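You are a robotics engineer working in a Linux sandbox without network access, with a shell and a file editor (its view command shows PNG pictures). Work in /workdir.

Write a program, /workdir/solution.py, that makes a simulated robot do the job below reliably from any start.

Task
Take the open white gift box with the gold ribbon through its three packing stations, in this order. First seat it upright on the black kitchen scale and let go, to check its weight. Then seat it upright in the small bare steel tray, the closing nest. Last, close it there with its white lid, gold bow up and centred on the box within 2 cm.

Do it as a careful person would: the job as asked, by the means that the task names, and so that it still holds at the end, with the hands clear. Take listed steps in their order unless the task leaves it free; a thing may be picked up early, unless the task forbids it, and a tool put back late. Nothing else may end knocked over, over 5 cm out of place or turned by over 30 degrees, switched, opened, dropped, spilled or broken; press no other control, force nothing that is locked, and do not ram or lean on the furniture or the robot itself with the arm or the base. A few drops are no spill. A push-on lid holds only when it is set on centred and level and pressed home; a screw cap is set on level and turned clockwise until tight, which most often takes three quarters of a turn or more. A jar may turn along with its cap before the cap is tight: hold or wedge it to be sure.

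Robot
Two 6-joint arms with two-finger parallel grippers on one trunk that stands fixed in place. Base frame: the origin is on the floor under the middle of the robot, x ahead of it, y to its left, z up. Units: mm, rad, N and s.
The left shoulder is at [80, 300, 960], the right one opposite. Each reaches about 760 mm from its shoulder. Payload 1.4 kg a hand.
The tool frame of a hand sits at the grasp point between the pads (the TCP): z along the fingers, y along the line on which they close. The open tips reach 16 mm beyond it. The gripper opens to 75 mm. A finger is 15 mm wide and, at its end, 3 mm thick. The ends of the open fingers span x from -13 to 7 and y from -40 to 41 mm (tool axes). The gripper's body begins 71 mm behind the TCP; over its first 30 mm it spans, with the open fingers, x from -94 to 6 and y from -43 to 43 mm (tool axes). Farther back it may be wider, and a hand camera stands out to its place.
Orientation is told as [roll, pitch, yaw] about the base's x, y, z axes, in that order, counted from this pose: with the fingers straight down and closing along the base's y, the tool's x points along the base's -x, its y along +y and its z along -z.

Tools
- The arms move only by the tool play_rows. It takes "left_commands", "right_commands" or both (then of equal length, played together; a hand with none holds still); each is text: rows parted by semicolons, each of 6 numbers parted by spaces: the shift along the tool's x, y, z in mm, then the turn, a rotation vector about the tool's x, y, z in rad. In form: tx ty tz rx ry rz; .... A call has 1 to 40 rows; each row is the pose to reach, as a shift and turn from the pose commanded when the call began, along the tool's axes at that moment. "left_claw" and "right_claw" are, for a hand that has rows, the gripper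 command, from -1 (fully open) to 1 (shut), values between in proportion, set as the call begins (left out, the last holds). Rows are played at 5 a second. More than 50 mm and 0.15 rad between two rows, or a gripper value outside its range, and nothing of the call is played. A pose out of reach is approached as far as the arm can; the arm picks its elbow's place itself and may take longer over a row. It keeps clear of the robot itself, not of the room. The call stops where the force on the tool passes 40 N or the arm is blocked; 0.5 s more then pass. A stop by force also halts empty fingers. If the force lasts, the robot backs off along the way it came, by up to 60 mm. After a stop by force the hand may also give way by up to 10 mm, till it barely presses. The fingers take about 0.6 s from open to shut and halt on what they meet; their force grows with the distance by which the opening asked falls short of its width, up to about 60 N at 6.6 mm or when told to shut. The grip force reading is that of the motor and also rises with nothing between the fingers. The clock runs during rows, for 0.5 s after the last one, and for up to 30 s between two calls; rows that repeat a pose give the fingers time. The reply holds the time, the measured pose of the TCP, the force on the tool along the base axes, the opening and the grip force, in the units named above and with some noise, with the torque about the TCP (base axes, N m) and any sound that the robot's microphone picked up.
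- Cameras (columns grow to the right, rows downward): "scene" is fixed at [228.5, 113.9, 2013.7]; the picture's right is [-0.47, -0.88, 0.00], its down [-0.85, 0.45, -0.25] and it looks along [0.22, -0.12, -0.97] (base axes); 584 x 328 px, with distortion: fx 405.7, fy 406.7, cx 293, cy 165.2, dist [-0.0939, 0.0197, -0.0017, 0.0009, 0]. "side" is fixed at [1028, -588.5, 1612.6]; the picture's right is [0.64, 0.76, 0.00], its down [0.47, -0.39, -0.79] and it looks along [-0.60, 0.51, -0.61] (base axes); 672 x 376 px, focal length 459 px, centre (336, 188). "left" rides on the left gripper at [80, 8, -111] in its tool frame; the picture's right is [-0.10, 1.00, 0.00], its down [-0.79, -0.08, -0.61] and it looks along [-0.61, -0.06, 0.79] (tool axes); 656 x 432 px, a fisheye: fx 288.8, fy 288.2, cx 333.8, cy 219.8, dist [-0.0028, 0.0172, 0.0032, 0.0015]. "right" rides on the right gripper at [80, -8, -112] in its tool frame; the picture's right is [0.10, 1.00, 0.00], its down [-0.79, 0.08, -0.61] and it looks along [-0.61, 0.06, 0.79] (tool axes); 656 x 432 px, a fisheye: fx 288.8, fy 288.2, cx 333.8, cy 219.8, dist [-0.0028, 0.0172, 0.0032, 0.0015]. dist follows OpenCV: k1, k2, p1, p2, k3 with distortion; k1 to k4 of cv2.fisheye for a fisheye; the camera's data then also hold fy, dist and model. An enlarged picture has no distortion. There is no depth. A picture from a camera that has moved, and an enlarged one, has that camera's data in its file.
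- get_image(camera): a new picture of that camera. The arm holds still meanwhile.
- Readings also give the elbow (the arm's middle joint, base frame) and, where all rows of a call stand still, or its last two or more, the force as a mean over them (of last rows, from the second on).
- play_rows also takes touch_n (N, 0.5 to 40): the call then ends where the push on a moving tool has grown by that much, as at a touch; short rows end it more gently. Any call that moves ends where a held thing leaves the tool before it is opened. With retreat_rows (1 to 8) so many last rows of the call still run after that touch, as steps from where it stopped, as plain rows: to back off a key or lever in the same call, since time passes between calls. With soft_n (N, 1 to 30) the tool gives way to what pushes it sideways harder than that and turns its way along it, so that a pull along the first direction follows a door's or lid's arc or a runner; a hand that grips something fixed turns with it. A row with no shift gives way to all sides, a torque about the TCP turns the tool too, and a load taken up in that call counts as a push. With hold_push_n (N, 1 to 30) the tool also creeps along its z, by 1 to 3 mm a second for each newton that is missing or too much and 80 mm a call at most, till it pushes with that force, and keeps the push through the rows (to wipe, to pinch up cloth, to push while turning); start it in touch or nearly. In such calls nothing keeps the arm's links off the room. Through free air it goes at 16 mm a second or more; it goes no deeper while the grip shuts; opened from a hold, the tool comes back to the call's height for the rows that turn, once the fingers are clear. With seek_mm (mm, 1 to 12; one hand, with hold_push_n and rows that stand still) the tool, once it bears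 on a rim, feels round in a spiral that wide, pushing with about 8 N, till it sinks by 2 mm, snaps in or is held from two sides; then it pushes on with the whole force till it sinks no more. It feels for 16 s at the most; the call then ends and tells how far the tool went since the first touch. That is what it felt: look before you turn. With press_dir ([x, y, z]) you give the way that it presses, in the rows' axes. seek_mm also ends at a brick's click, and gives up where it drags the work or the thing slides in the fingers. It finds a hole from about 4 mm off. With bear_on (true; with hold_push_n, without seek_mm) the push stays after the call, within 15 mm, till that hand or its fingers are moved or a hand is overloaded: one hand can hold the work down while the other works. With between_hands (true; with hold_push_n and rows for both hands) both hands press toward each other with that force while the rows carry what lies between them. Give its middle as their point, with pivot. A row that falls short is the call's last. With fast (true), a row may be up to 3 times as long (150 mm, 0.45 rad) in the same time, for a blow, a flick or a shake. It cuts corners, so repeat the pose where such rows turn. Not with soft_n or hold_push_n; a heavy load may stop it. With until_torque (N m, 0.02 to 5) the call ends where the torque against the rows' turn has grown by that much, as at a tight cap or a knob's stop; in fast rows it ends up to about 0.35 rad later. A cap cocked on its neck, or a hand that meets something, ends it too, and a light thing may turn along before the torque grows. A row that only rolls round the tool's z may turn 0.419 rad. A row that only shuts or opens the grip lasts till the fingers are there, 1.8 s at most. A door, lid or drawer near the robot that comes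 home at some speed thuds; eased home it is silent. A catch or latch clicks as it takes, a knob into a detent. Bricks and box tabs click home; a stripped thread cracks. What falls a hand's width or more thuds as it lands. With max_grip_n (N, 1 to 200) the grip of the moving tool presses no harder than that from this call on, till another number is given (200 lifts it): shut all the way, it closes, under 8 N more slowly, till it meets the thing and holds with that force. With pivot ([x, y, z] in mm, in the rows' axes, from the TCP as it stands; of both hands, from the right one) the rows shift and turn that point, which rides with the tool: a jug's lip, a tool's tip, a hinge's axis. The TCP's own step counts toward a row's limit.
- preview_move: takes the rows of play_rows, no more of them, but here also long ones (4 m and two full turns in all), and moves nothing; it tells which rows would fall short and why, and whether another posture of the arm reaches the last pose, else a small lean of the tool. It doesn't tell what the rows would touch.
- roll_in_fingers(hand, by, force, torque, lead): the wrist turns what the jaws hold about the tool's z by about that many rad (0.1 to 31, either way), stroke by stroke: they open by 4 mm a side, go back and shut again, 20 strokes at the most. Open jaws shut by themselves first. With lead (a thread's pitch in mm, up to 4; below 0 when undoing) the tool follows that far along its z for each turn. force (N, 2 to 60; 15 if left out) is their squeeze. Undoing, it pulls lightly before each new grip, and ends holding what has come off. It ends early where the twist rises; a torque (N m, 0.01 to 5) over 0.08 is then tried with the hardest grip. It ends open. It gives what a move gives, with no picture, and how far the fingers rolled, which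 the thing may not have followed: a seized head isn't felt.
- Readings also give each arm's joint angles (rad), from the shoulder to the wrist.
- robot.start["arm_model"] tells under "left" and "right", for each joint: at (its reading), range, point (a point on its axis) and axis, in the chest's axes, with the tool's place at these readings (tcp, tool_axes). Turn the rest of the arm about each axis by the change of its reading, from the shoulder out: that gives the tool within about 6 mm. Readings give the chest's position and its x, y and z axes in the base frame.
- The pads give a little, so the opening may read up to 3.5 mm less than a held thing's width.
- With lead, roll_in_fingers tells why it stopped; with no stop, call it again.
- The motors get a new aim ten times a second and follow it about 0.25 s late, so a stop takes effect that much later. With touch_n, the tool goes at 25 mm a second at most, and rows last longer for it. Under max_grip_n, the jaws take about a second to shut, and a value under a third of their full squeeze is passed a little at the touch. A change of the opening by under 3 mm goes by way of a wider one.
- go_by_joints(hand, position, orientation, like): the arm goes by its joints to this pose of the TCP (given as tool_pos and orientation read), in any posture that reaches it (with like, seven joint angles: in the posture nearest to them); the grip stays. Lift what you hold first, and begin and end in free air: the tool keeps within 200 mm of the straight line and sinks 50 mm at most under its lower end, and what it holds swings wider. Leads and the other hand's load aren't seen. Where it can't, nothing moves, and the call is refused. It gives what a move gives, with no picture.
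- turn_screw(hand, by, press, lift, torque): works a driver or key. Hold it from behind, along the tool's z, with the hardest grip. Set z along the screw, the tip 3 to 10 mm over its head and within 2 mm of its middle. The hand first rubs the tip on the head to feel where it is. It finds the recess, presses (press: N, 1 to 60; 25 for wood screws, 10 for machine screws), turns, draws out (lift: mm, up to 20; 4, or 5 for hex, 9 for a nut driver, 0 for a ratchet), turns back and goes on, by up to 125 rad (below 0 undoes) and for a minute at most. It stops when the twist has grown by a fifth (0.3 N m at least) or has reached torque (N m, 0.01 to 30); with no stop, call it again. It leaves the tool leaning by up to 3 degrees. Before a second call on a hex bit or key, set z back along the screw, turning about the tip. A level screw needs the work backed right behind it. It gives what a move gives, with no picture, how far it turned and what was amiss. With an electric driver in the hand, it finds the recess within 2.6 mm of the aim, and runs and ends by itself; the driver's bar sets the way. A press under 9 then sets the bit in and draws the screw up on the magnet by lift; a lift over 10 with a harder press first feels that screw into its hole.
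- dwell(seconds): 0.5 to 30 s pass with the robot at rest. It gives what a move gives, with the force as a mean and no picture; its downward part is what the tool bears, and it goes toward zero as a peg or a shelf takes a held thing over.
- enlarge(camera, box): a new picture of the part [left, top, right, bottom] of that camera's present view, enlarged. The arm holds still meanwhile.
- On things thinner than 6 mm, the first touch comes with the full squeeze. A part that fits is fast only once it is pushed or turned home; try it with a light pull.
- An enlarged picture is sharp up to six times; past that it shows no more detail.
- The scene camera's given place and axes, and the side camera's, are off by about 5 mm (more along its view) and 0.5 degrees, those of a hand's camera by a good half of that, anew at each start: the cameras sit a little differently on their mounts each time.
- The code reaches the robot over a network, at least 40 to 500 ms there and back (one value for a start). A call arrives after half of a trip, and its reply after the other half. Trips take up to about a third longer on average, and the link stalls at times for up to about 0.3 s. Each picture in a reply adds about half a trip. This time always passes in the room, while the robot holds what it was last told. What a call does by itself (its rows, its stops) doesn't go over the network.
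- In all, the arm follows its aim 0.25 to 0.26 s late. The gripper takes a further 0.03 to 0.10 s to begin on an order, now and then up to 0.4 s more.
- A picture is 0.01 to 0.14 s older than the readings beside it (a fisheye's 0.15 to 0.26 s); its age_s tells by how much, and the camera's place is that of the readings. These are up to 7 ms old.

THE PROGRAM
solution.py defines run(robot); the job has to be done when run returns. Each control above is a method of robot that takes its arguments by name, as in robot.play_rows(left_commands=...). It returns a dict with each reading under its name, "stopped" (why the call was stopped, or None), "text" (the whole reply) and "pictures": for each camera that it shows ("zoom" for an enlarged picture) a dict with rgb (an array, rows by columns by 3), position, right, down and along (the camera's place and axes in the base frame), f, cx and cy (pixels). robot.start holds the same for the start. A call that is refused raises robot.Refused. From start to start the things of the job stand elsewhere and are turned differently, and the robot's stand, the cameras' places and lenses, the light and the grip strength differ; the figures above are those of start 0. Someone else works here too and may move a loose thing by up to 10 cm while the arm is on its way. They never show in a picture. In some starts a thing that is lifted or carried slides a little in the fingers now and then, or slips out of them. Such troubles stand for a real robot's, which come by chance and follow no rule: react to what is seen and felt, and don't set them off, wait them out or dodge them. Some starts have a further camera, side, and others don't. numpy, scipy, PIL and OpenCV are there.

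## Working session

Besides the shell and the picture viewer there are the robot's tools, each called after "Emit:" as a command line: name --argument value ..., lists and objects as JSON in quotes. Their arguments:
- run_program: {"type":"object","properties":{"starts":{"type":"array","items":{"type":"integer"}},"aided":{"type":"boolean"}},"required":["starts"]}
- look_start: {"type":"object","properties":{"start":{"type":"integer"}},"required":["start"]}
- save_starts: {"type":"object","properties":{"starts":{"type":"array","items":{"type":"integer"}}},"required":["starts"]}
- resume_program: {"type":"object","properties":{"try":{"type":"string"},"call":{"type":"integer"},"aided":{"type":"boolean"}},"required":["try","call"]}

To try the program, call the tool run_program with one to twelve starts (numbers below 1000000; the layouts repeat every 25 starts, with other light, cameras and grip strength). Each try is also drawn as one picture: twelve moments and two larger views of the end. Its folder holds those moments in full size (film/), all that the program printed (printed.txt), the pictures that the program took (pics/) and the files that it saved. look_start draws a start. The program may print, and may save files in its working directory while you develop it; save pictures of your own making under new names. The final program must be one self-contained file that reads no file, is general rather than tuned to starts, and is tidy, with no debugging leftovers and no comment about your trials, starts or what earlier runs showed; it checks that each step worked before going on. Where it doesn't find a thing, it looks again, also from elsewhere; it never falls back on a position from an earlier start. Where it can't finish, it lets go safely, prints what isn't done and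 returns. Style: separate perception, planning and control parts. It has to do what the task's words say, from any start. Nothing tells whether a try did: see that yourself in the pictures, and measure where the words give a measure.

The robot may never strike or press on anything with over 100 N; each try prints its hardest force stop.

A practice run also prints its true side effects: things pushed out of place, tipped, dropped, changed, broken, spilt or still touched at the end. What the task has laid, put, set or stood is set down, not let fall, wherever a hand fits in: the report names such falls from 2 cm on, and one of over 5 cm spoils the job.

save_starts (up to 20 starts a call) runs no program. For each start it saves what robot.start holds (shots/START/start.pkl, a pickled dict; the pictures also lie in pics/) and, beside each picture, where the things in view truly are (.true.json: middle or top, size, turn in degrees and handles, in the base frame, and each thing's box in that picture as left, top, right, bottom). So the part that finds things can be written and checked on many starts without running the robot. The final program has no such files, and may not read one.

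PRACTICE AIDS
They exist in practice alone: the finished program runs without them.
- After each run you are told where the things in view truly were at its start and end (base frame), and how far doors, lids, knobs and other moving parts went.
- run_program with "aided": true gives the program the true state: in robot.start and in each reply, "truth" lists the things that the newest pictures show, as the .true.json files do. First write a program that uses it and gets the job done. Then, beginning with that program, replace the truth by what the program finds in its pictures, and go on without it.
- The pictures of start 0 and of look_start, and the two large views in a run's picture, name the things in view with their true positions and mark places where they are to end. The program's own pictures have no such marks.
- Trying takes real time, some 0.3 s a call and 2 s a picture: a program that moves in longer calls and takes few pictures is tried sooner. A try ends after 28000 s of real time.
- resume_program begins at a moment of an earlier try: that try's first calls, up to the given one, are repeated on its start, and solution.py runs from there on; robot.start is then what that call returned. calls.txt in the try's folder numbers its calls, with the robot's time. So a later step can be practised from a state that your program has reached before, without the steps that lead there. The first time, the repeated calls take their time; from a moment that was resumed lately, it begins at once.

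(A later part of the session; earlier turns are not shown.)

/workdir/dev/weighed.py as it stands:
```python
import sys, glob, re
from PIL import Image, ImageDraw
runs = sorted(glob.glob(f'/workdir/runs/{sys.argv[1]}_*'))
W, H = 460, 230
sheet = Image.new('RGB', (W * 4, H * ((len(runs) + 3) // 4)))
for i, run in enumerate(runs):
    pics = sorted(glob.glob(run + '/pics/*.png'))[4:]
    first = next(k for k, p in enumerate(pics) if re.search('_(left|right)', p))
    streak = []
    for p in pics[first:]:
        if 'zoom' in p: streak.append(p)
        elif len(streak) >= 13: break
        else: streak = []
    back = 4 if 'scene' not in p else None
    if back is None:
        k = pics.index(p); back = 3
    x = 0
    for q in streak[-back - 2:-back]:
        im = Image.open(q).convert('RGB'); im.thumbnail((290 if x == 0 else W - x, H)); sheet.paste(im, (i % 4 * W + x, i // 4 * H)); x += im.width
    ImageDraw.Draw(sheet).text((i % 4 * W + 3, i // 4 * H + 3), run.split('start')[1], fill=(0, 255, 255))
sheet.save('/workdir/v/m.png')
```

View /workdir/v/m.png

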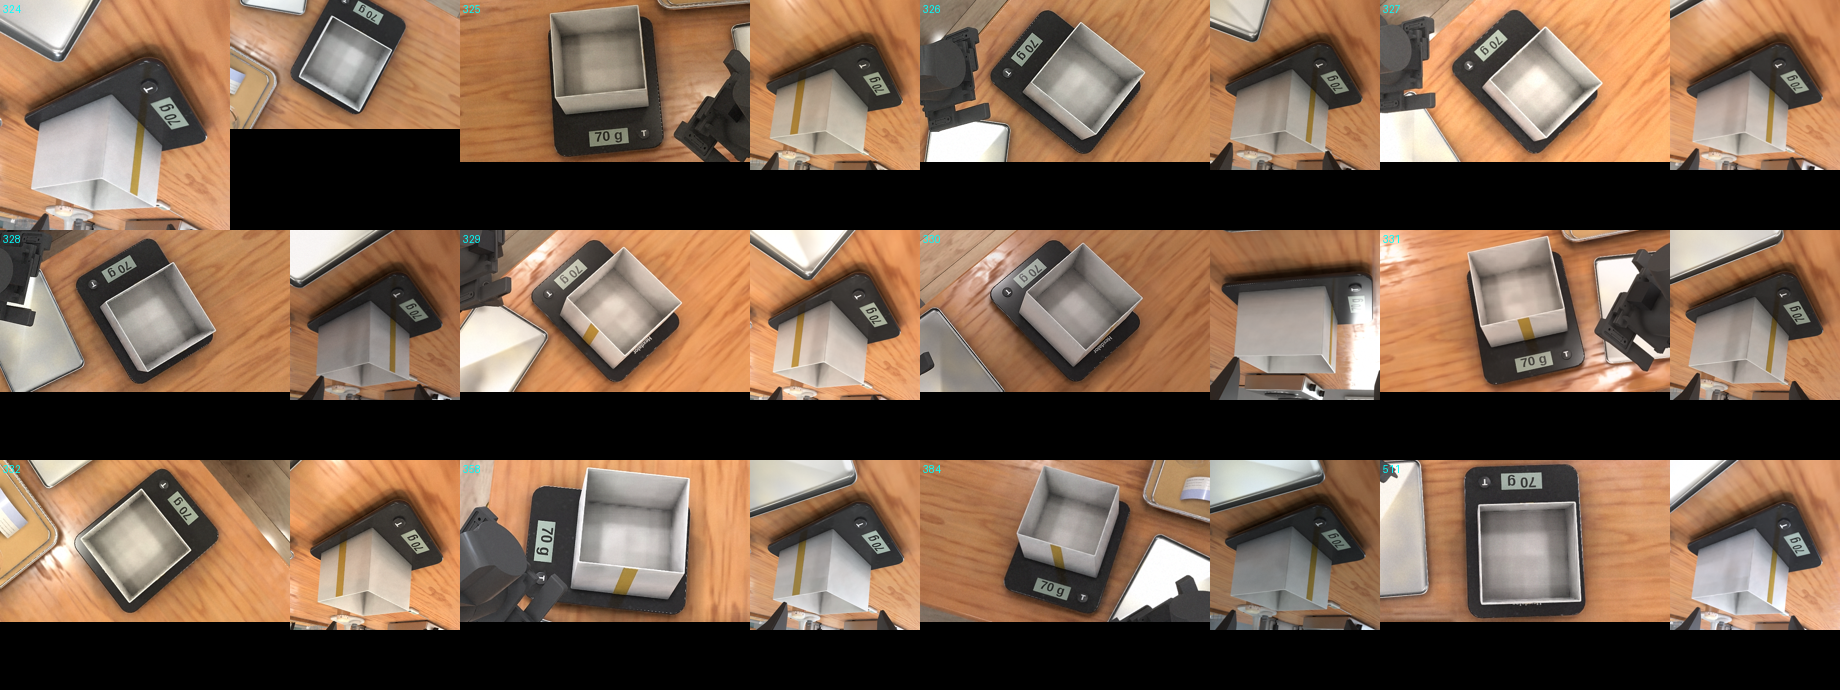

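Emit:
run_program --starts '[335,536,539,546,561,564,571,534,540,545,547,533]'

```text
start 335: the program ran to its end; ended at 190 s after 143 calls; force stops 0; side effects: none; picture: runs/047_start335/film.png
truly, at the start (base frame, mm): gift box middle [550.0, 389.0, 958.0], turned 174.0 degrees; kitchen scale pan top [578.0, 100.0, 928.0], turned -90.0 degrees; drip tray top [516.0, -95.0, 912.0], turned 169.0 degrees; box lid middle [527.0, -411.0, 936.0], turned 78.0 degrees; drip tray middle [517.0, -92.0, 915.0], turned 169.0 degrees; kitchen scale tare button middle [474.0, 45.0, 929.0], slid to -0.0 (shut 0.0, open 2.0); wick drawer middle [587.0, 820.0, 829.0], slid to 0.0 (shut 0.0, open 300.0); probe thermometer middle [700.0, 610.0, 917.0], turned -90.0 degrees; tool drawer middle [587.0, -630.0, 829.0], slid to 0.0 (shut 0.0, open 300.0)
truly, at the end (base frame, mm): gift box middle [520.0, -91.0, 962.0], turned 169.0 degrees; kitchen scale pan top [578.0, 100.0, 928.0], turned -90.0 degrees; drip tray top [516.0, -95.0, 912.0], turned 169.0 degrees; box lid middle [520.0, -91.0, 1011.0], turned 169.0 degrees
truly, parts that move: kitchen scale tare button slides from 0 (shut) to 2 (open) mm: -0 at the start, -0 to -0 on the way, -0 at the end; wick drawer slides from 0 (shut) to 300 (open) mm: 0 at the start, 0 to 0 on the way, 0 at the end; tool drawer slides from 0 (shut) to 300 (open) mm: 0 at the start, 0 to 0 on the way, 0 at the end; label drawer slides from 0 (shut) to 300 (open) mm: 0 at the start, 0 to 0 on the way, 0 at the end; thermometer key slides from 0 (shut) to 2 (open) mm: -0 at the start, -0 to -0 on the way, -0 at the end; dial turns from 0 (shut) to 355 (open) degrees: 0 at the start, 0 to 0 on the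 way, 0 at the end

start 536: the program ran to its end; ended at 181 s after 148 calls; force stops 0; side effects: none; picture: runs/047_start536/film.png
truly, at the start (base frame, mm): gift box middle [565.0, 399.0, 958.0], turned -23.0 degrees; kitchen scale pan top [628.0, 150.0, 928.0], turned -90.0 degrees; drip tray top [587.0, -68.0, 912.0], turned -177.0 degrees; box lid middle [604.0, -253.0, 936.0], turned -52.0 degrees; kitchen scale tare button middle [524.0, 95.0, 929.0], slid to -0.0 (shut 0.0, open 2.0); kitchen scale middle [610.0, 150.0, 919.0], turned -90.0 degrees; label drawer middle [637.0, 180.0, 829.0], slid to 0.0 (shut 0.0, open 300.0); drip tray middle [587.0, -65.0, 915.0], turned -177.0 degrees; tool drawer middle [637.0, -580.0, 829.0], slid to 0.0 (shut 0.0, open 300.0)
truly, at the end (base frame, mm): gift box middle [578.0, -65.0, 962.0], turned -87.0 degrees; kitchen scale pan top [628.0, 150.0, 928.0], turned -90.0 degrees; drip tray top [587.0, -68.0, 912.0], turned -177.0 degrees; box lid middle [578.0, -66.0, 1011.0], turned 3.0 degrees
truly, parts that move: kitchen scale tare button slides from 0 (shut) to 2 (open) mm: -0 at the start, -0 to -0 on the way, -0 at the end; label drawer slides from 0 (shut) to 300 (open) mm: 0 at the start, 0 to 0 on the way, 0 at the end; tool drawer slides from 0 (shut) to 300 (open) mm: 0 at the start, 0 to 0 on the way, 0 at the end; thermometer key slides from 0 (shut) to 2 (open) mm: -0 at the start, -0 to -0 on the way, -0 at the end

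start 539: the program ran to its end; ended at 274 s after 163 calls; force stops 0; side effects: none; picture: runs/047_start539/film.png
truly, at the start (base frame, mm): gift box middle [524.0, 152.0, 958.0], turned -44.0 degrees; kitchen scale pan top [628.0, -50.0, 928.0], turned -90.0 degrees; drip tray top [563.0, -274.0, 912.0], turned -12.0 degrees; box lid middle [565.0, -485.0, 936.0], turned 16.0 degrees; drip tray middle [562.0, -277.0, 915.0], turned -12.0 degrees; kitchen scale tare button middle [524.0, -105.0, 929.0], slid to -0.0 (shut 0.0, open 2.0); probe thermometer middle [750.0, 460.0, 917.0], turned -90.0 degrees; kitchen scale middle [610.0, -50.0, 919.0], turned -90.0 degrees; label drawer middle [637.0, -20.0, 829.0], slid to 0.0 (shut 0.0, open 300.0); wick drawer middle [637.0, 670.0, 829.0], slid to 0.0 (shut 0.0, open 300.0)
truly, at the end (base frame, mm): gift box middle [565.0, -276.0, 962.0], turned -103.0 degrees; kitchen scale pan top [628.0, -50.0, 928.0], turned -90.0 degrees; drip tray top [563.0, -274.0, 912.0], turned -12.0 degrees; box lid middle [566.0, -277.0, 1011.0], turned -13.0 degrees; drip tray middle [562.0, -277.0, 915.0], turned -12.0 degrees
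truly, parts that move: kitchen scale tare button slides from 0 (shut) to 2 (open) mm: -0 at the start, -0 to -0 on the way, -0 at the end; label drawer slides from 0 (shut) to 300 (open) mm: 0 at the start, 0 to 0 on the way, 0 at the end; wick drawer slides from 0 (shut) to 300 (open) mm: 0 at the start, 0 to 0 on the way, 0 at the end; thermometer key slides from 0 (shut) to 2 (open) mm: -0 at the start, -0 to -0 on the way, -0 at the end; tool drawer slides from 0 (shut) to 300 (open) mm: 0 at the start, 0 to 0 on the way, 0 at the end
Trouble: with this grip the reach is too short for the box.

start 546: the program ran to its end; ended at 188 s after 147 calls; force stops 0; side effects: none; picture: runs/047_start546/film.png
truly, at the start (base frame, mm): gift box middle [642.0, 352.0, 958.0], turned -16.0 degrees; kitchen scale pan top [578.0, 100.0, 928.0], turned -90.0 degrees; drip tray top [538.0, -90.0, 912.0], turned 169.0 degrees; box lid middle [511.0, -299.0, 936.0], turned 49.0 degrees; kitchen scale tare button middle [474.0, 45.0, 929.0], slid to -0.0 (shut 0.0, open 2.0); drip tray middle [539.0, -87.0, 915.0], turned 169.0 degrees; kitchen scale middle [560.0, 100.0, 919.0], turned -90.0 degrees; label drawer middle [587.0, 130.0, 829.0], slid to 0.0 (shut 0.0, open 300.0); tool drawer middle [587.0, -630.0, 829.0], slid to 0.0 (shut 0.0, open 300.0); thermometer key middle [700.0, 512.0, 924.0], slid to -0.0 (shut 0.0, open 2.0)
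truly, at the end (base frame, mm): gift box middle [544.0, -87.0, 962.0], turned -11.0 degrees; kitchen scale pan top [578.0, 100.0, 928.0], turned -90.0 degrees; drip tray top [538.0, -90.0, 912.0], turned 169.0 degrees; box lid middle [544.0, -86.0, 1011.0], turned -11.0 degrees
truly, parts that move: kitchen scale tare button slides from 0 (shut) to 2 (open) mm: -0 at the start, -0 to -0 on the way, -0 at the end; label drawer slides from 0 (shut) to 300 (open) mm: 0 at the start, 0 to 0 on the way, 0 at the end; tool drawer slides from 0 (shut) to 300 (open) mm: 0 at the start, 0 to 0 on the way, 0 at the end; thermometer key slides from 0 (shut) to 2 (open) mm: -0 at the start, -0 to -0 on the way, -0 at the end; dial turns from 0 (shut) to 355 (open) degrees: 0 at the start, 0 to 0 on the way, 0 at the end

start 561: the program ran to its end; ended at 217 s after 163 calls; force stops 0; side effects: none; picture: runs/047_start561/film.png
truly, at the start (base frame, mm): gift box middle [565.0, 399.0, 958.0], turned -23.0 degrees; kitchen scale pan top [628.0, 150.0, 928.0], turned -90.0 degrees; drip tray top [587.0, -68.0, 912.0], turned -177.0 degrees; box lid middle [604.0, -253.0, 936.0], turned -52.0 degrees; kitchen scale tare button middle [524.0, 95.0, 929.0], slid to -0.0 (shut 0.0, open 2.0); kitchen scale middle [610.0, 150.0, 919.0], turned -90.0 degrees; label drawer middle [637.0, 180.0, 829.0], slid to 0.0 (shut 0.0, open 300.0); drip tray middle [587.0, -65.0, 915.0], turned -177.0 degrees; tool drawer middle [637.0, -580.0, 829.0], slid to 0.0 (shut 0.0, open 300.0)
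truly, at the end (base frame, mm): gift box middle [575.0, -64.0, 962.0], turned -87.0 degrees; kitchen scale pan top [628.0, 150.0, 928.0], turned -90.0 degrees; drip tray top [587.0, -68.0, 912.0], turned -177.0 degrees; box lid middle [576.0, -64.0, 1011.0], turned 2.0 degrees
truly, parts that move: kitchen scale tare button slides from 0 (shut) to 2 (open) mm: -0 at the start, -0 to -0 on the way, -0 at the end; label drawer slides from 0 (shut) to 300 (open) mm: 0 at the start, 0 to 0 on the way, 0 at the end; tool drawer slides from 0 (shut) to 300 (open) mm: 0 at the start, 0 to 0 on the way, 0 at the end; thermometer key slides from 0 (shut) to 2 (open) mm: -0 at the start, -0 to -0 on the way, -0 at the end

start 564: the program ran to its end; ended at 198 s after 154 calls; force stops 0; side effects: none; picture: runs/047_start564/film.png
truly, at the start (base frame, mm): gift box middle [524.0, 152.0, 958.0], turned -44.0 degrees; kitchen scale pan top [628.0, -50.0, 928.0], turned -90.0 degrees; drip tray top [563.0, -274.0, 912.0], turned -12.0 degrees; box lid middle [565.0, -485.0, 936.0], turned 16.0 degrees; drip tray middle [562.0, -277.0, 915.0], turned -12.0 degrees; kitchen scale tare button middle [524.0, -105.0, 929.0], slid to -0.0 (shut 0.0, open 2.0); probe thermometer middle [750.0, 460.0, 917.0], turned -90.0 degrees; kitchen scale middle [610.0, -50.0, 919.0], turned -90.0 degrees; label drawer middle [637.0, -20.0, 829.0], slid to 0.0 (shut 0.0, open 300.0); wick drawer middle [637.0, 670.0, 829.0], slid to 0.0 (shut 0.0, open 300.0)
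truly, at the end (base frame, mm): gift box middle [567.0, -277.0, 962.0], turned -103.0 degrees; kitchen scale pan top [628.0, -50.0, 928.0], turned -90.0 degrees; drip tray top [563.0, -274.0, 912.0], turned -12.0 degrees; box lid middle [568.0, -277.0, 1011.0], turned -13.0 degrees; drip tray middle [562.0, -277.0, 915.0], turned -12.0 degrees
truly, parts that move: kitchen scale tare button slides from 0 (shut) to 2 (open) mm: -0 at the start, -0 to -0 on the way, -0 at the end; label drawer slides from 0 (shut) to 300 (open) mm: 0 at the start, 0 to 0 on the way, 0 at the end; wick drawer slides from 0 (shut) to 300 (open) mm: 0 at the start, 0 to 0 on the way, 0 at the end; thermometer key slides from 0 (shut) to 2 (open) mm: -0 at the start, -0 to -0 on the way, -0 at the end; tool drawer slides from 0 (shut) to 300 (open) mm: 0 at the start, 0 to 0 on the way, 0 at the end
Trouble: with this grip the reach is too short for the box.

start 571: the program ran to its end; ended at 191 s after 152 calls; force stops 0; side effects: none; picture: runs/047_start571/film.png
truly, at the start (base frame, mm): gift box middle [642.0, 352.0, 958.0], turned -16.0 degrees; kitchen scale pan top [578.0, 100.0, 928.0], turned -90.0 degrees; drip tray top [538.0, -90.0, 912.0], turned 169.0 degrees; box lid middle [511.0, -299.0, 936.0], turned 49.0 degrees; kitchen scale tare button middle [474.0, 45.0, 929.0], slid to -0.0 (shut 0.0, open 2.0); drip tray middle [539.0, -87.0, 915.0], turned 169.0 degrees; kitchen scale middle [560.0, 100.0, 919.0], turned -90.0 degrees; label drawer middle [587.0, 130.0, 829.0], slid to 0.0 (shut 0.0, open 300.0); tool drawer middle [587.0, -630.0, 829.0], slid to 0.0 (shut 0.0, open 300.0); thermometer key middle [700.0, 512.0, 924.0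], slid to -0.0 (shut 0.0, open 2.0)
truly, at the end (base frame, mm): gift box middle [542.0, -86.0, 962.0], turned -11.0 degrees; kitchen scale pan top [578.0, 100.0, 928.0], turned -90.0 degrees; drip tray top [538.0, -90.0, 912.0], turned 169.0 degrees; box lid middle [542.0, -86.0, 1011.0], turned -11.0 degrees
truly, parts that move: kitchen scale tare button slides from 0 (shut) to 2 (open) mm: -0 at the start, -0 to -0 on the way, -0 at the end; label drawer slides from 0 (shut) to 300 (open) mm: 0 at the start, 0 to 0 on the way, 0 at the end; tool drawer slides from 0 (shut) to 300 (open) mm: 0 at the start, 0 to 0 on the way, 0 at the end; thermometer key slides from 0 (shut) to 2 (open) mm: -0 at the start, -0 to -0 on the way, -0 at the end; dial turns from 0 (shut) to 355 (open) degrees: 0 at the start, 0 to 0 on the way, 0 at the end

start 534: the program ran to its end; ended at 182 s after 142 calls; force stops 0; side effects: none; picture: runs/047_start534/film.png
truly, at the start (base frame, mm): gift box middle [649.0, 352.0, 958.0], turned -35.0 degrees; kitchen scale pan top [628.0, 150.0, 928.0], turned -90.0 degrees; drip tray top [573.0, -38.0, 912.0], turned -11.0 degrees; box lid middle [521.0, -249.0, 936.0], turned 114.0 degrees; kitchen scale tare button middle [524.0, 95.0, 929.0], slid to -0.0 (shut 0.0, open 2.0); kitchen scale middle [610.0, 150.0, 919.0], turned -90.0 degrees; label drawer middle [637.0, 180.0, 829.0], slid to 0.0 (shut 0.0, open 300.0); drip tray middle [572.0, -41.0, 915.0], turned -11.0 degrees; tool drawer middle [637.0, -580.0, 829.0], slid to 0.0 (shut 0.0, open 300.0)
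truly, at the end (base frame, mm): gift box middle [579.0, -44.0, 962.0], turned -101.0 degrees; kitchen scale pan top [628.0, 150.0, 928.0], turned -90.0 degrees; drip tray top [573.0, -38.0, 912.0], turned -11.0 degrees; box lid middle [579.0, -44.0, 1011.0], turned 169.0 degrees
truly, parts that move: kitchen scale tare button slides from 0 (shut) to 2 (open) mm: -0 at the start, -0 to -0 on the way, -0 at the end; label drawer slides from 0 (shut) to 300 (open) mm: 0 at the start, 0 to 0 on the way, 0 at the end; tool drawer slides from 0 (shut) to 300 (open) mm: 0 at the start, 0 to 0 on the way, 0 at the end; thermometer key slides from 0 (shut) to 2 (open) mm: -0 at the start, -0 to -0 on the way, -0 at the end

start 540: the program ran to its end; ended at 183 s after 143 calls; force stops 0; side effects: none; picture: runs/047_start540/film.png
truly, at the start (base frame, mm): gift box middle [444.0, 455.0, 958.0], turned -139.0 degrees; kitchen scale pan top [528.0, 150.0, 928.0], turned -90.0 degrees; drip tray top [478.0, -156.0, 912.0], turned -90.0 degrees; box lid middle [510.0, -365.0, 936.0], turned -79.0 degrees; tool drawer middle [537.0, -580.0, 829.0], slid to 0.0 (shut 0.0, open 300.0); drip tray middle [475.0, -156.0, 915.0], turned -90.0 degrees
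truly, at the end (base frame, mm): gift box middle [474.0, -154.0, 962.0], turned 180.0 degrees; kitchen scale pan top [528.0, 150.0, 928.0], turned -90.0 degrees; drip tray top [478.0, -156.0, 912.0], turned -90.0 degrees; box lid middle [475.0, -154.0, 1011.0], turned -1.0 degrees; drip tray middle [475.0, -156.0, 915.0], turned -90.0 degrees; kitchen scale tare button middle [424.0, 95.0, 929.0], slid to -0.0 (shut 0.0, open 2.0); kitchen scale middle [510.0, 150.0, 919.0], turned -90.0 degrees; tool drawer middle [537.0, -580.0, 829.0], slid to 0.0 (shut 0.0, open 300.0)
truly, parts that move: tool drawer slides from 0 (shut) to 300 (open) mm: 0 at the start, 0 to 0 on the way, 0 at the end; kitchen scale tare button slides from 0 (shut) to 2 (open) mm: -0 at the start, -0 to -0 on the way, -0 at the end; label drawer slides from 0 (shut) to 300 (open) mm: 0 at the start, 0 to 0 on the way, 0 at the end; wick drawer slides from 0 (shut) to 300 (open) mm: 0 at the start, 0 to 0 on the way, 0 at the end; thermometer key slides from 0 (shut) to 2 (open) mm: -0 at the start, -0 to -0 on the way, -0 at the end

start 545: the program ran to its end; ended at 221 s after 164 calls; force stops 0; side effects: none; picture: runs/047_start545/film.png
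truly, at the start (base frame, mm): gift box middle [580.0, 375.0, 958.0], turned -95.0 degrees; kitchen scale pan top [528.0, 200.0, 928.0], turned -90.0 degrees; drip tray top [484.0, -10.0, 912.0], turned -153.0 degrees; box lid middle [452.0, -239.0, 936.0], turned 147.0 degrees; kitchen scale tare button middle [424.0, 145.0, 929.0], slid to -0.0 (shut 0.0, open 2.0); kitchen scale middle [510.0, 200.0, 919.0], turned -90.0 degrees; label drawer middle [537.0, 230.0, 829.0], slid to 0.0 (shut 0.0, open 300.0); tool drawer middle [537.0, -530.0, 829.0], slid to 0.0 (shut 0.0, open 300.0); drip tray middle [483.0, -7.0, 915.0], turned -153.0 degrees; thermometer key middle [650.0, 612.0, 924.0], slid to -0.0 (shut 0.0, open 2.0); probe thermometer middle [650.0, 710.0, 917.0], turned -90.0 degrees
truly, at the end (base frame, mm): gift box middle [485.0, -5.0, 962.0], turned -153.0 degrees; kitchen scale pan top [528.0, 200.0, 928.0], turned -90.0 degrees; drip tray top [484.0, -10.0, 912.0], turned -153.0 degrees; box lid middle [485.0, -5.0, 1011.0], turned -153.0 degrees; kitchen scale tare button middle [424.0, 145.0, 929.0], slid to -0.0 (shut 0.0, open 2.0); kitchen scale middle [510.0, 200.0, 919.0], turned -90.0 degrees; tool drawer middle [537.0, -530.0, 829.0], slid to 0.0 (shut 0.0, open 300.0); label drawer middle [537.0, 230.0, 829.0], slid to 0.0 (shut 0.0, open 300.0)
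truly, parts that move: kitchen scale tare button slides from 0 (shut) to 2 (open) mm: -0 at the start, -0 to -0 on the way, -0 at the end; label drawer slides from 0 (shut) to 300 (open) mm: 0 at the start, 0 to 0 on the way, 0 at the end; tool drawer slides from 0 (shut) to 300 (open) mm: 0 at the start, 0 to 0 on the way, 0 at the end; thermometer key slides from 0 (shut) to 2 (open) mm: -0 at the start, -0 to -0 on the way, -0 at the end
Trouble: the box is not seen where it was.

start 547: the program ran to its end; ended at 242 s after 151 calls; force stops 0; side effects: none; picture: runs/047_start547/film.png
truly, at the start (base frame, mm): gift box middle [534.0, 337.0, 958.0], turned -93.0 degrees; kitchen scale pan top [578.0, 100.0, 928.0], turned -90.0 degrees; drip tray top [519.0, -110.0, 912.0], turned 15.0 degrees; box lid middle [479.0, -435.0, 936.0], turned 100.0 degrees; drip tray middle [520.0, -113.0, 915.0], turned 15.0 degrees; kitchen scale tare button middle [474.0, 45.0, 929.0], slid to -0.0 (shut 0.0, open 2.0); probe thermometer middle [700.0, 610.0, 917.0], turned -90.0 degrees; wick drawer middle [587.0, 820.0, 829.0], slid to 0.0 (shut 0.0, open 300.0); tool drawer middle [587.0, -630.0, 829.0], slid to 0.0 (shut 0.0, open 300.0)
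truly, at the end (base frame, mm): gift box middle [521.0, -112.0, 962.0], turned -165.0 degrees; kitchen scale pan top [578.0, 100.0, 928.0], turned -90.0 degrees; drip tray top [520.0, -110.0, 912.0], turned 15.0 degrees; box lid middle [520.0, -112.0, 1011.0], turned -165.0 degrees
truly, parts that move: kitchen scale tare button slides from 0 (shut) to 2 (open) mm: -0 at the start, -0 to -0 on the way, -0 at the end; wick drawer slides from 0 (shut) to 300 (open) mm: 0 at the start, 0 to 0 on the way, 0 at the end; tool drawer slides from 0 (shut) to 300 (open) mm: 0 at the start, 0 to 0 on the way, 0 at the end; label drawer slides from 0 (shut) to 300 (open) mm: 0 at the start, 0 to 0 on the way, 0 at the end; thermometer key slides from 0 (shut) to 2 (open) mm: -0 at the start, -0 to -0 on the way, -0 at the end
Trouble: the box is not seen where it was.

start 533: the program ran to its end; ended at 200 s after 162 calls; force stops 0; side effects: none; picture: runs/047_start533/film.png
truly, at the start (base frame, mm): gift box middle [642.0, 316.0, 958.0], turned 33.0 degrees; kitchen scale pan top [578.0, 100.0, 928.0], turned -90.0 degrees; drip tray top [533.0, -88.0, 912.0], turned -12.0 degrees; box lid middle [487.0, -399.0, 936.0], turned 19.0 degrees; drip tray middle [532.0, -91.0, 915.0], turned -12.0 degrees; kitchen scale tare button middle [474.0, 45.0, 929.0], slid to -0.0 (shut 0.0, open 2.0); kitchen scale middle [560.0, 100.0, 919.0], turned -90.0 degrees; label drawer middle [587.0, 130.0, 829.0], slid to 0.0 (shut 0.0, open 300.0)
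truly, at the end (base frame, mm): gift box middle [535.0, -91.0, 962.0], turned -12.0 degrees; kitchen scale pan top [578.0, 100.0, 928.0], turned -90.0 degrees; drip tray top [533.0, -88.0, 912.0], turned -12.0 degrees; box lid middle [536.0, -91.0, 1011.0], turned -12.0 degrees
truly, parts that move: kitchen scale tare button slides from 0 (shut) to 2 (open) mm: -0 at the start, -0 to -0 on the way, -0 at the end; label drawer slides from 0 (shut) to 300 (open) mm: 0 at the start, 0 to 0 on the way, 0 at the end; dial turns from 0 (shut) to 355 (open) degrees: 0 at the start, 0 to 0 on the way, 0 at the end; thermometer key slides from 0 (shut) to 2 (open) mm: -0 at the start, -0 to -0 on the way, -0 at the end; wick drawer slides from 0 (shut) to 300 (open) mm: 0 at the start, 0 to 0 on the way, 0 at the end; tool drawer slides from 0 (shut) to 300 (open) mm: 0 at the start, 0 to 0 on the way, 0 at the end
Trouble: the box is not seen where it was.
```

```bash
cd /workdir; python3 dev/weighed.py 047; md5sum solution.py v/solution_043.py; cat runs/04[367]_*/printed.txt | sort | uniq -c; grep -l Trouble runs/04[367]_*/printed.txt | wc -l; grep -nE "debug|truth|pickle|open\(|start [0-9]|trial" solution.py; tail -5 solution.py
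```

```text
75c91bb9265e20cb3e6228e44ccb6509  solution.py
75c91bb9265e20cb3e6228e44ccb6509  v/solution_043.py
      1 Trouble: the box does not sit right on the scale.
      9 Trouble: the box is not seen where it was.
      1 Trouble: the lid is not where it should be.
      2 Trouble: with this grip the reach is too short for the box.
12
            print('Not done: ' + '; '.join(station.words for station in self.undone) + '.')


def run(robot):
    Job(robot).run()
```

View /workdir/v/m.png

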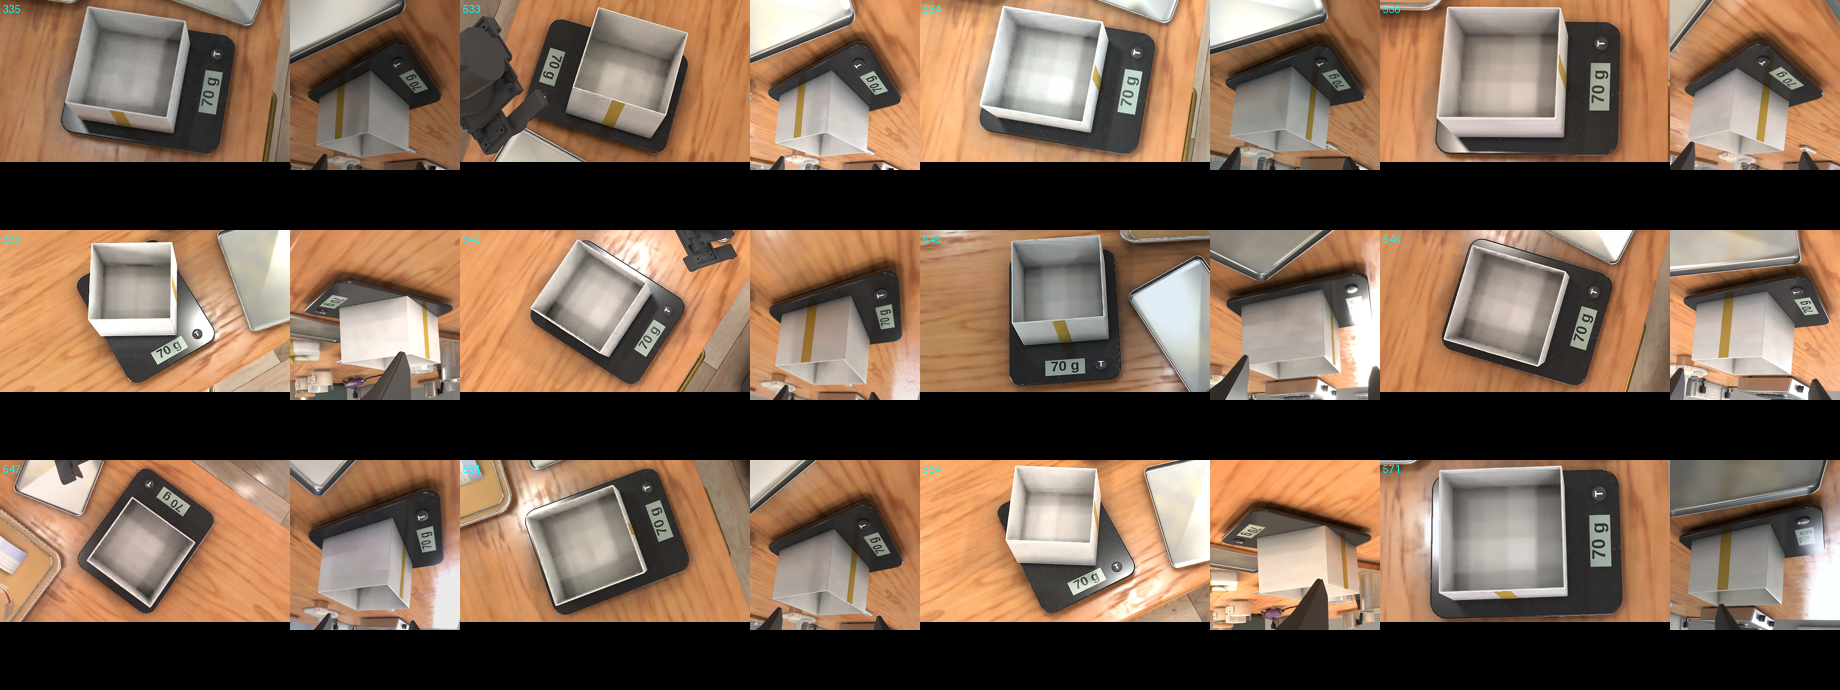

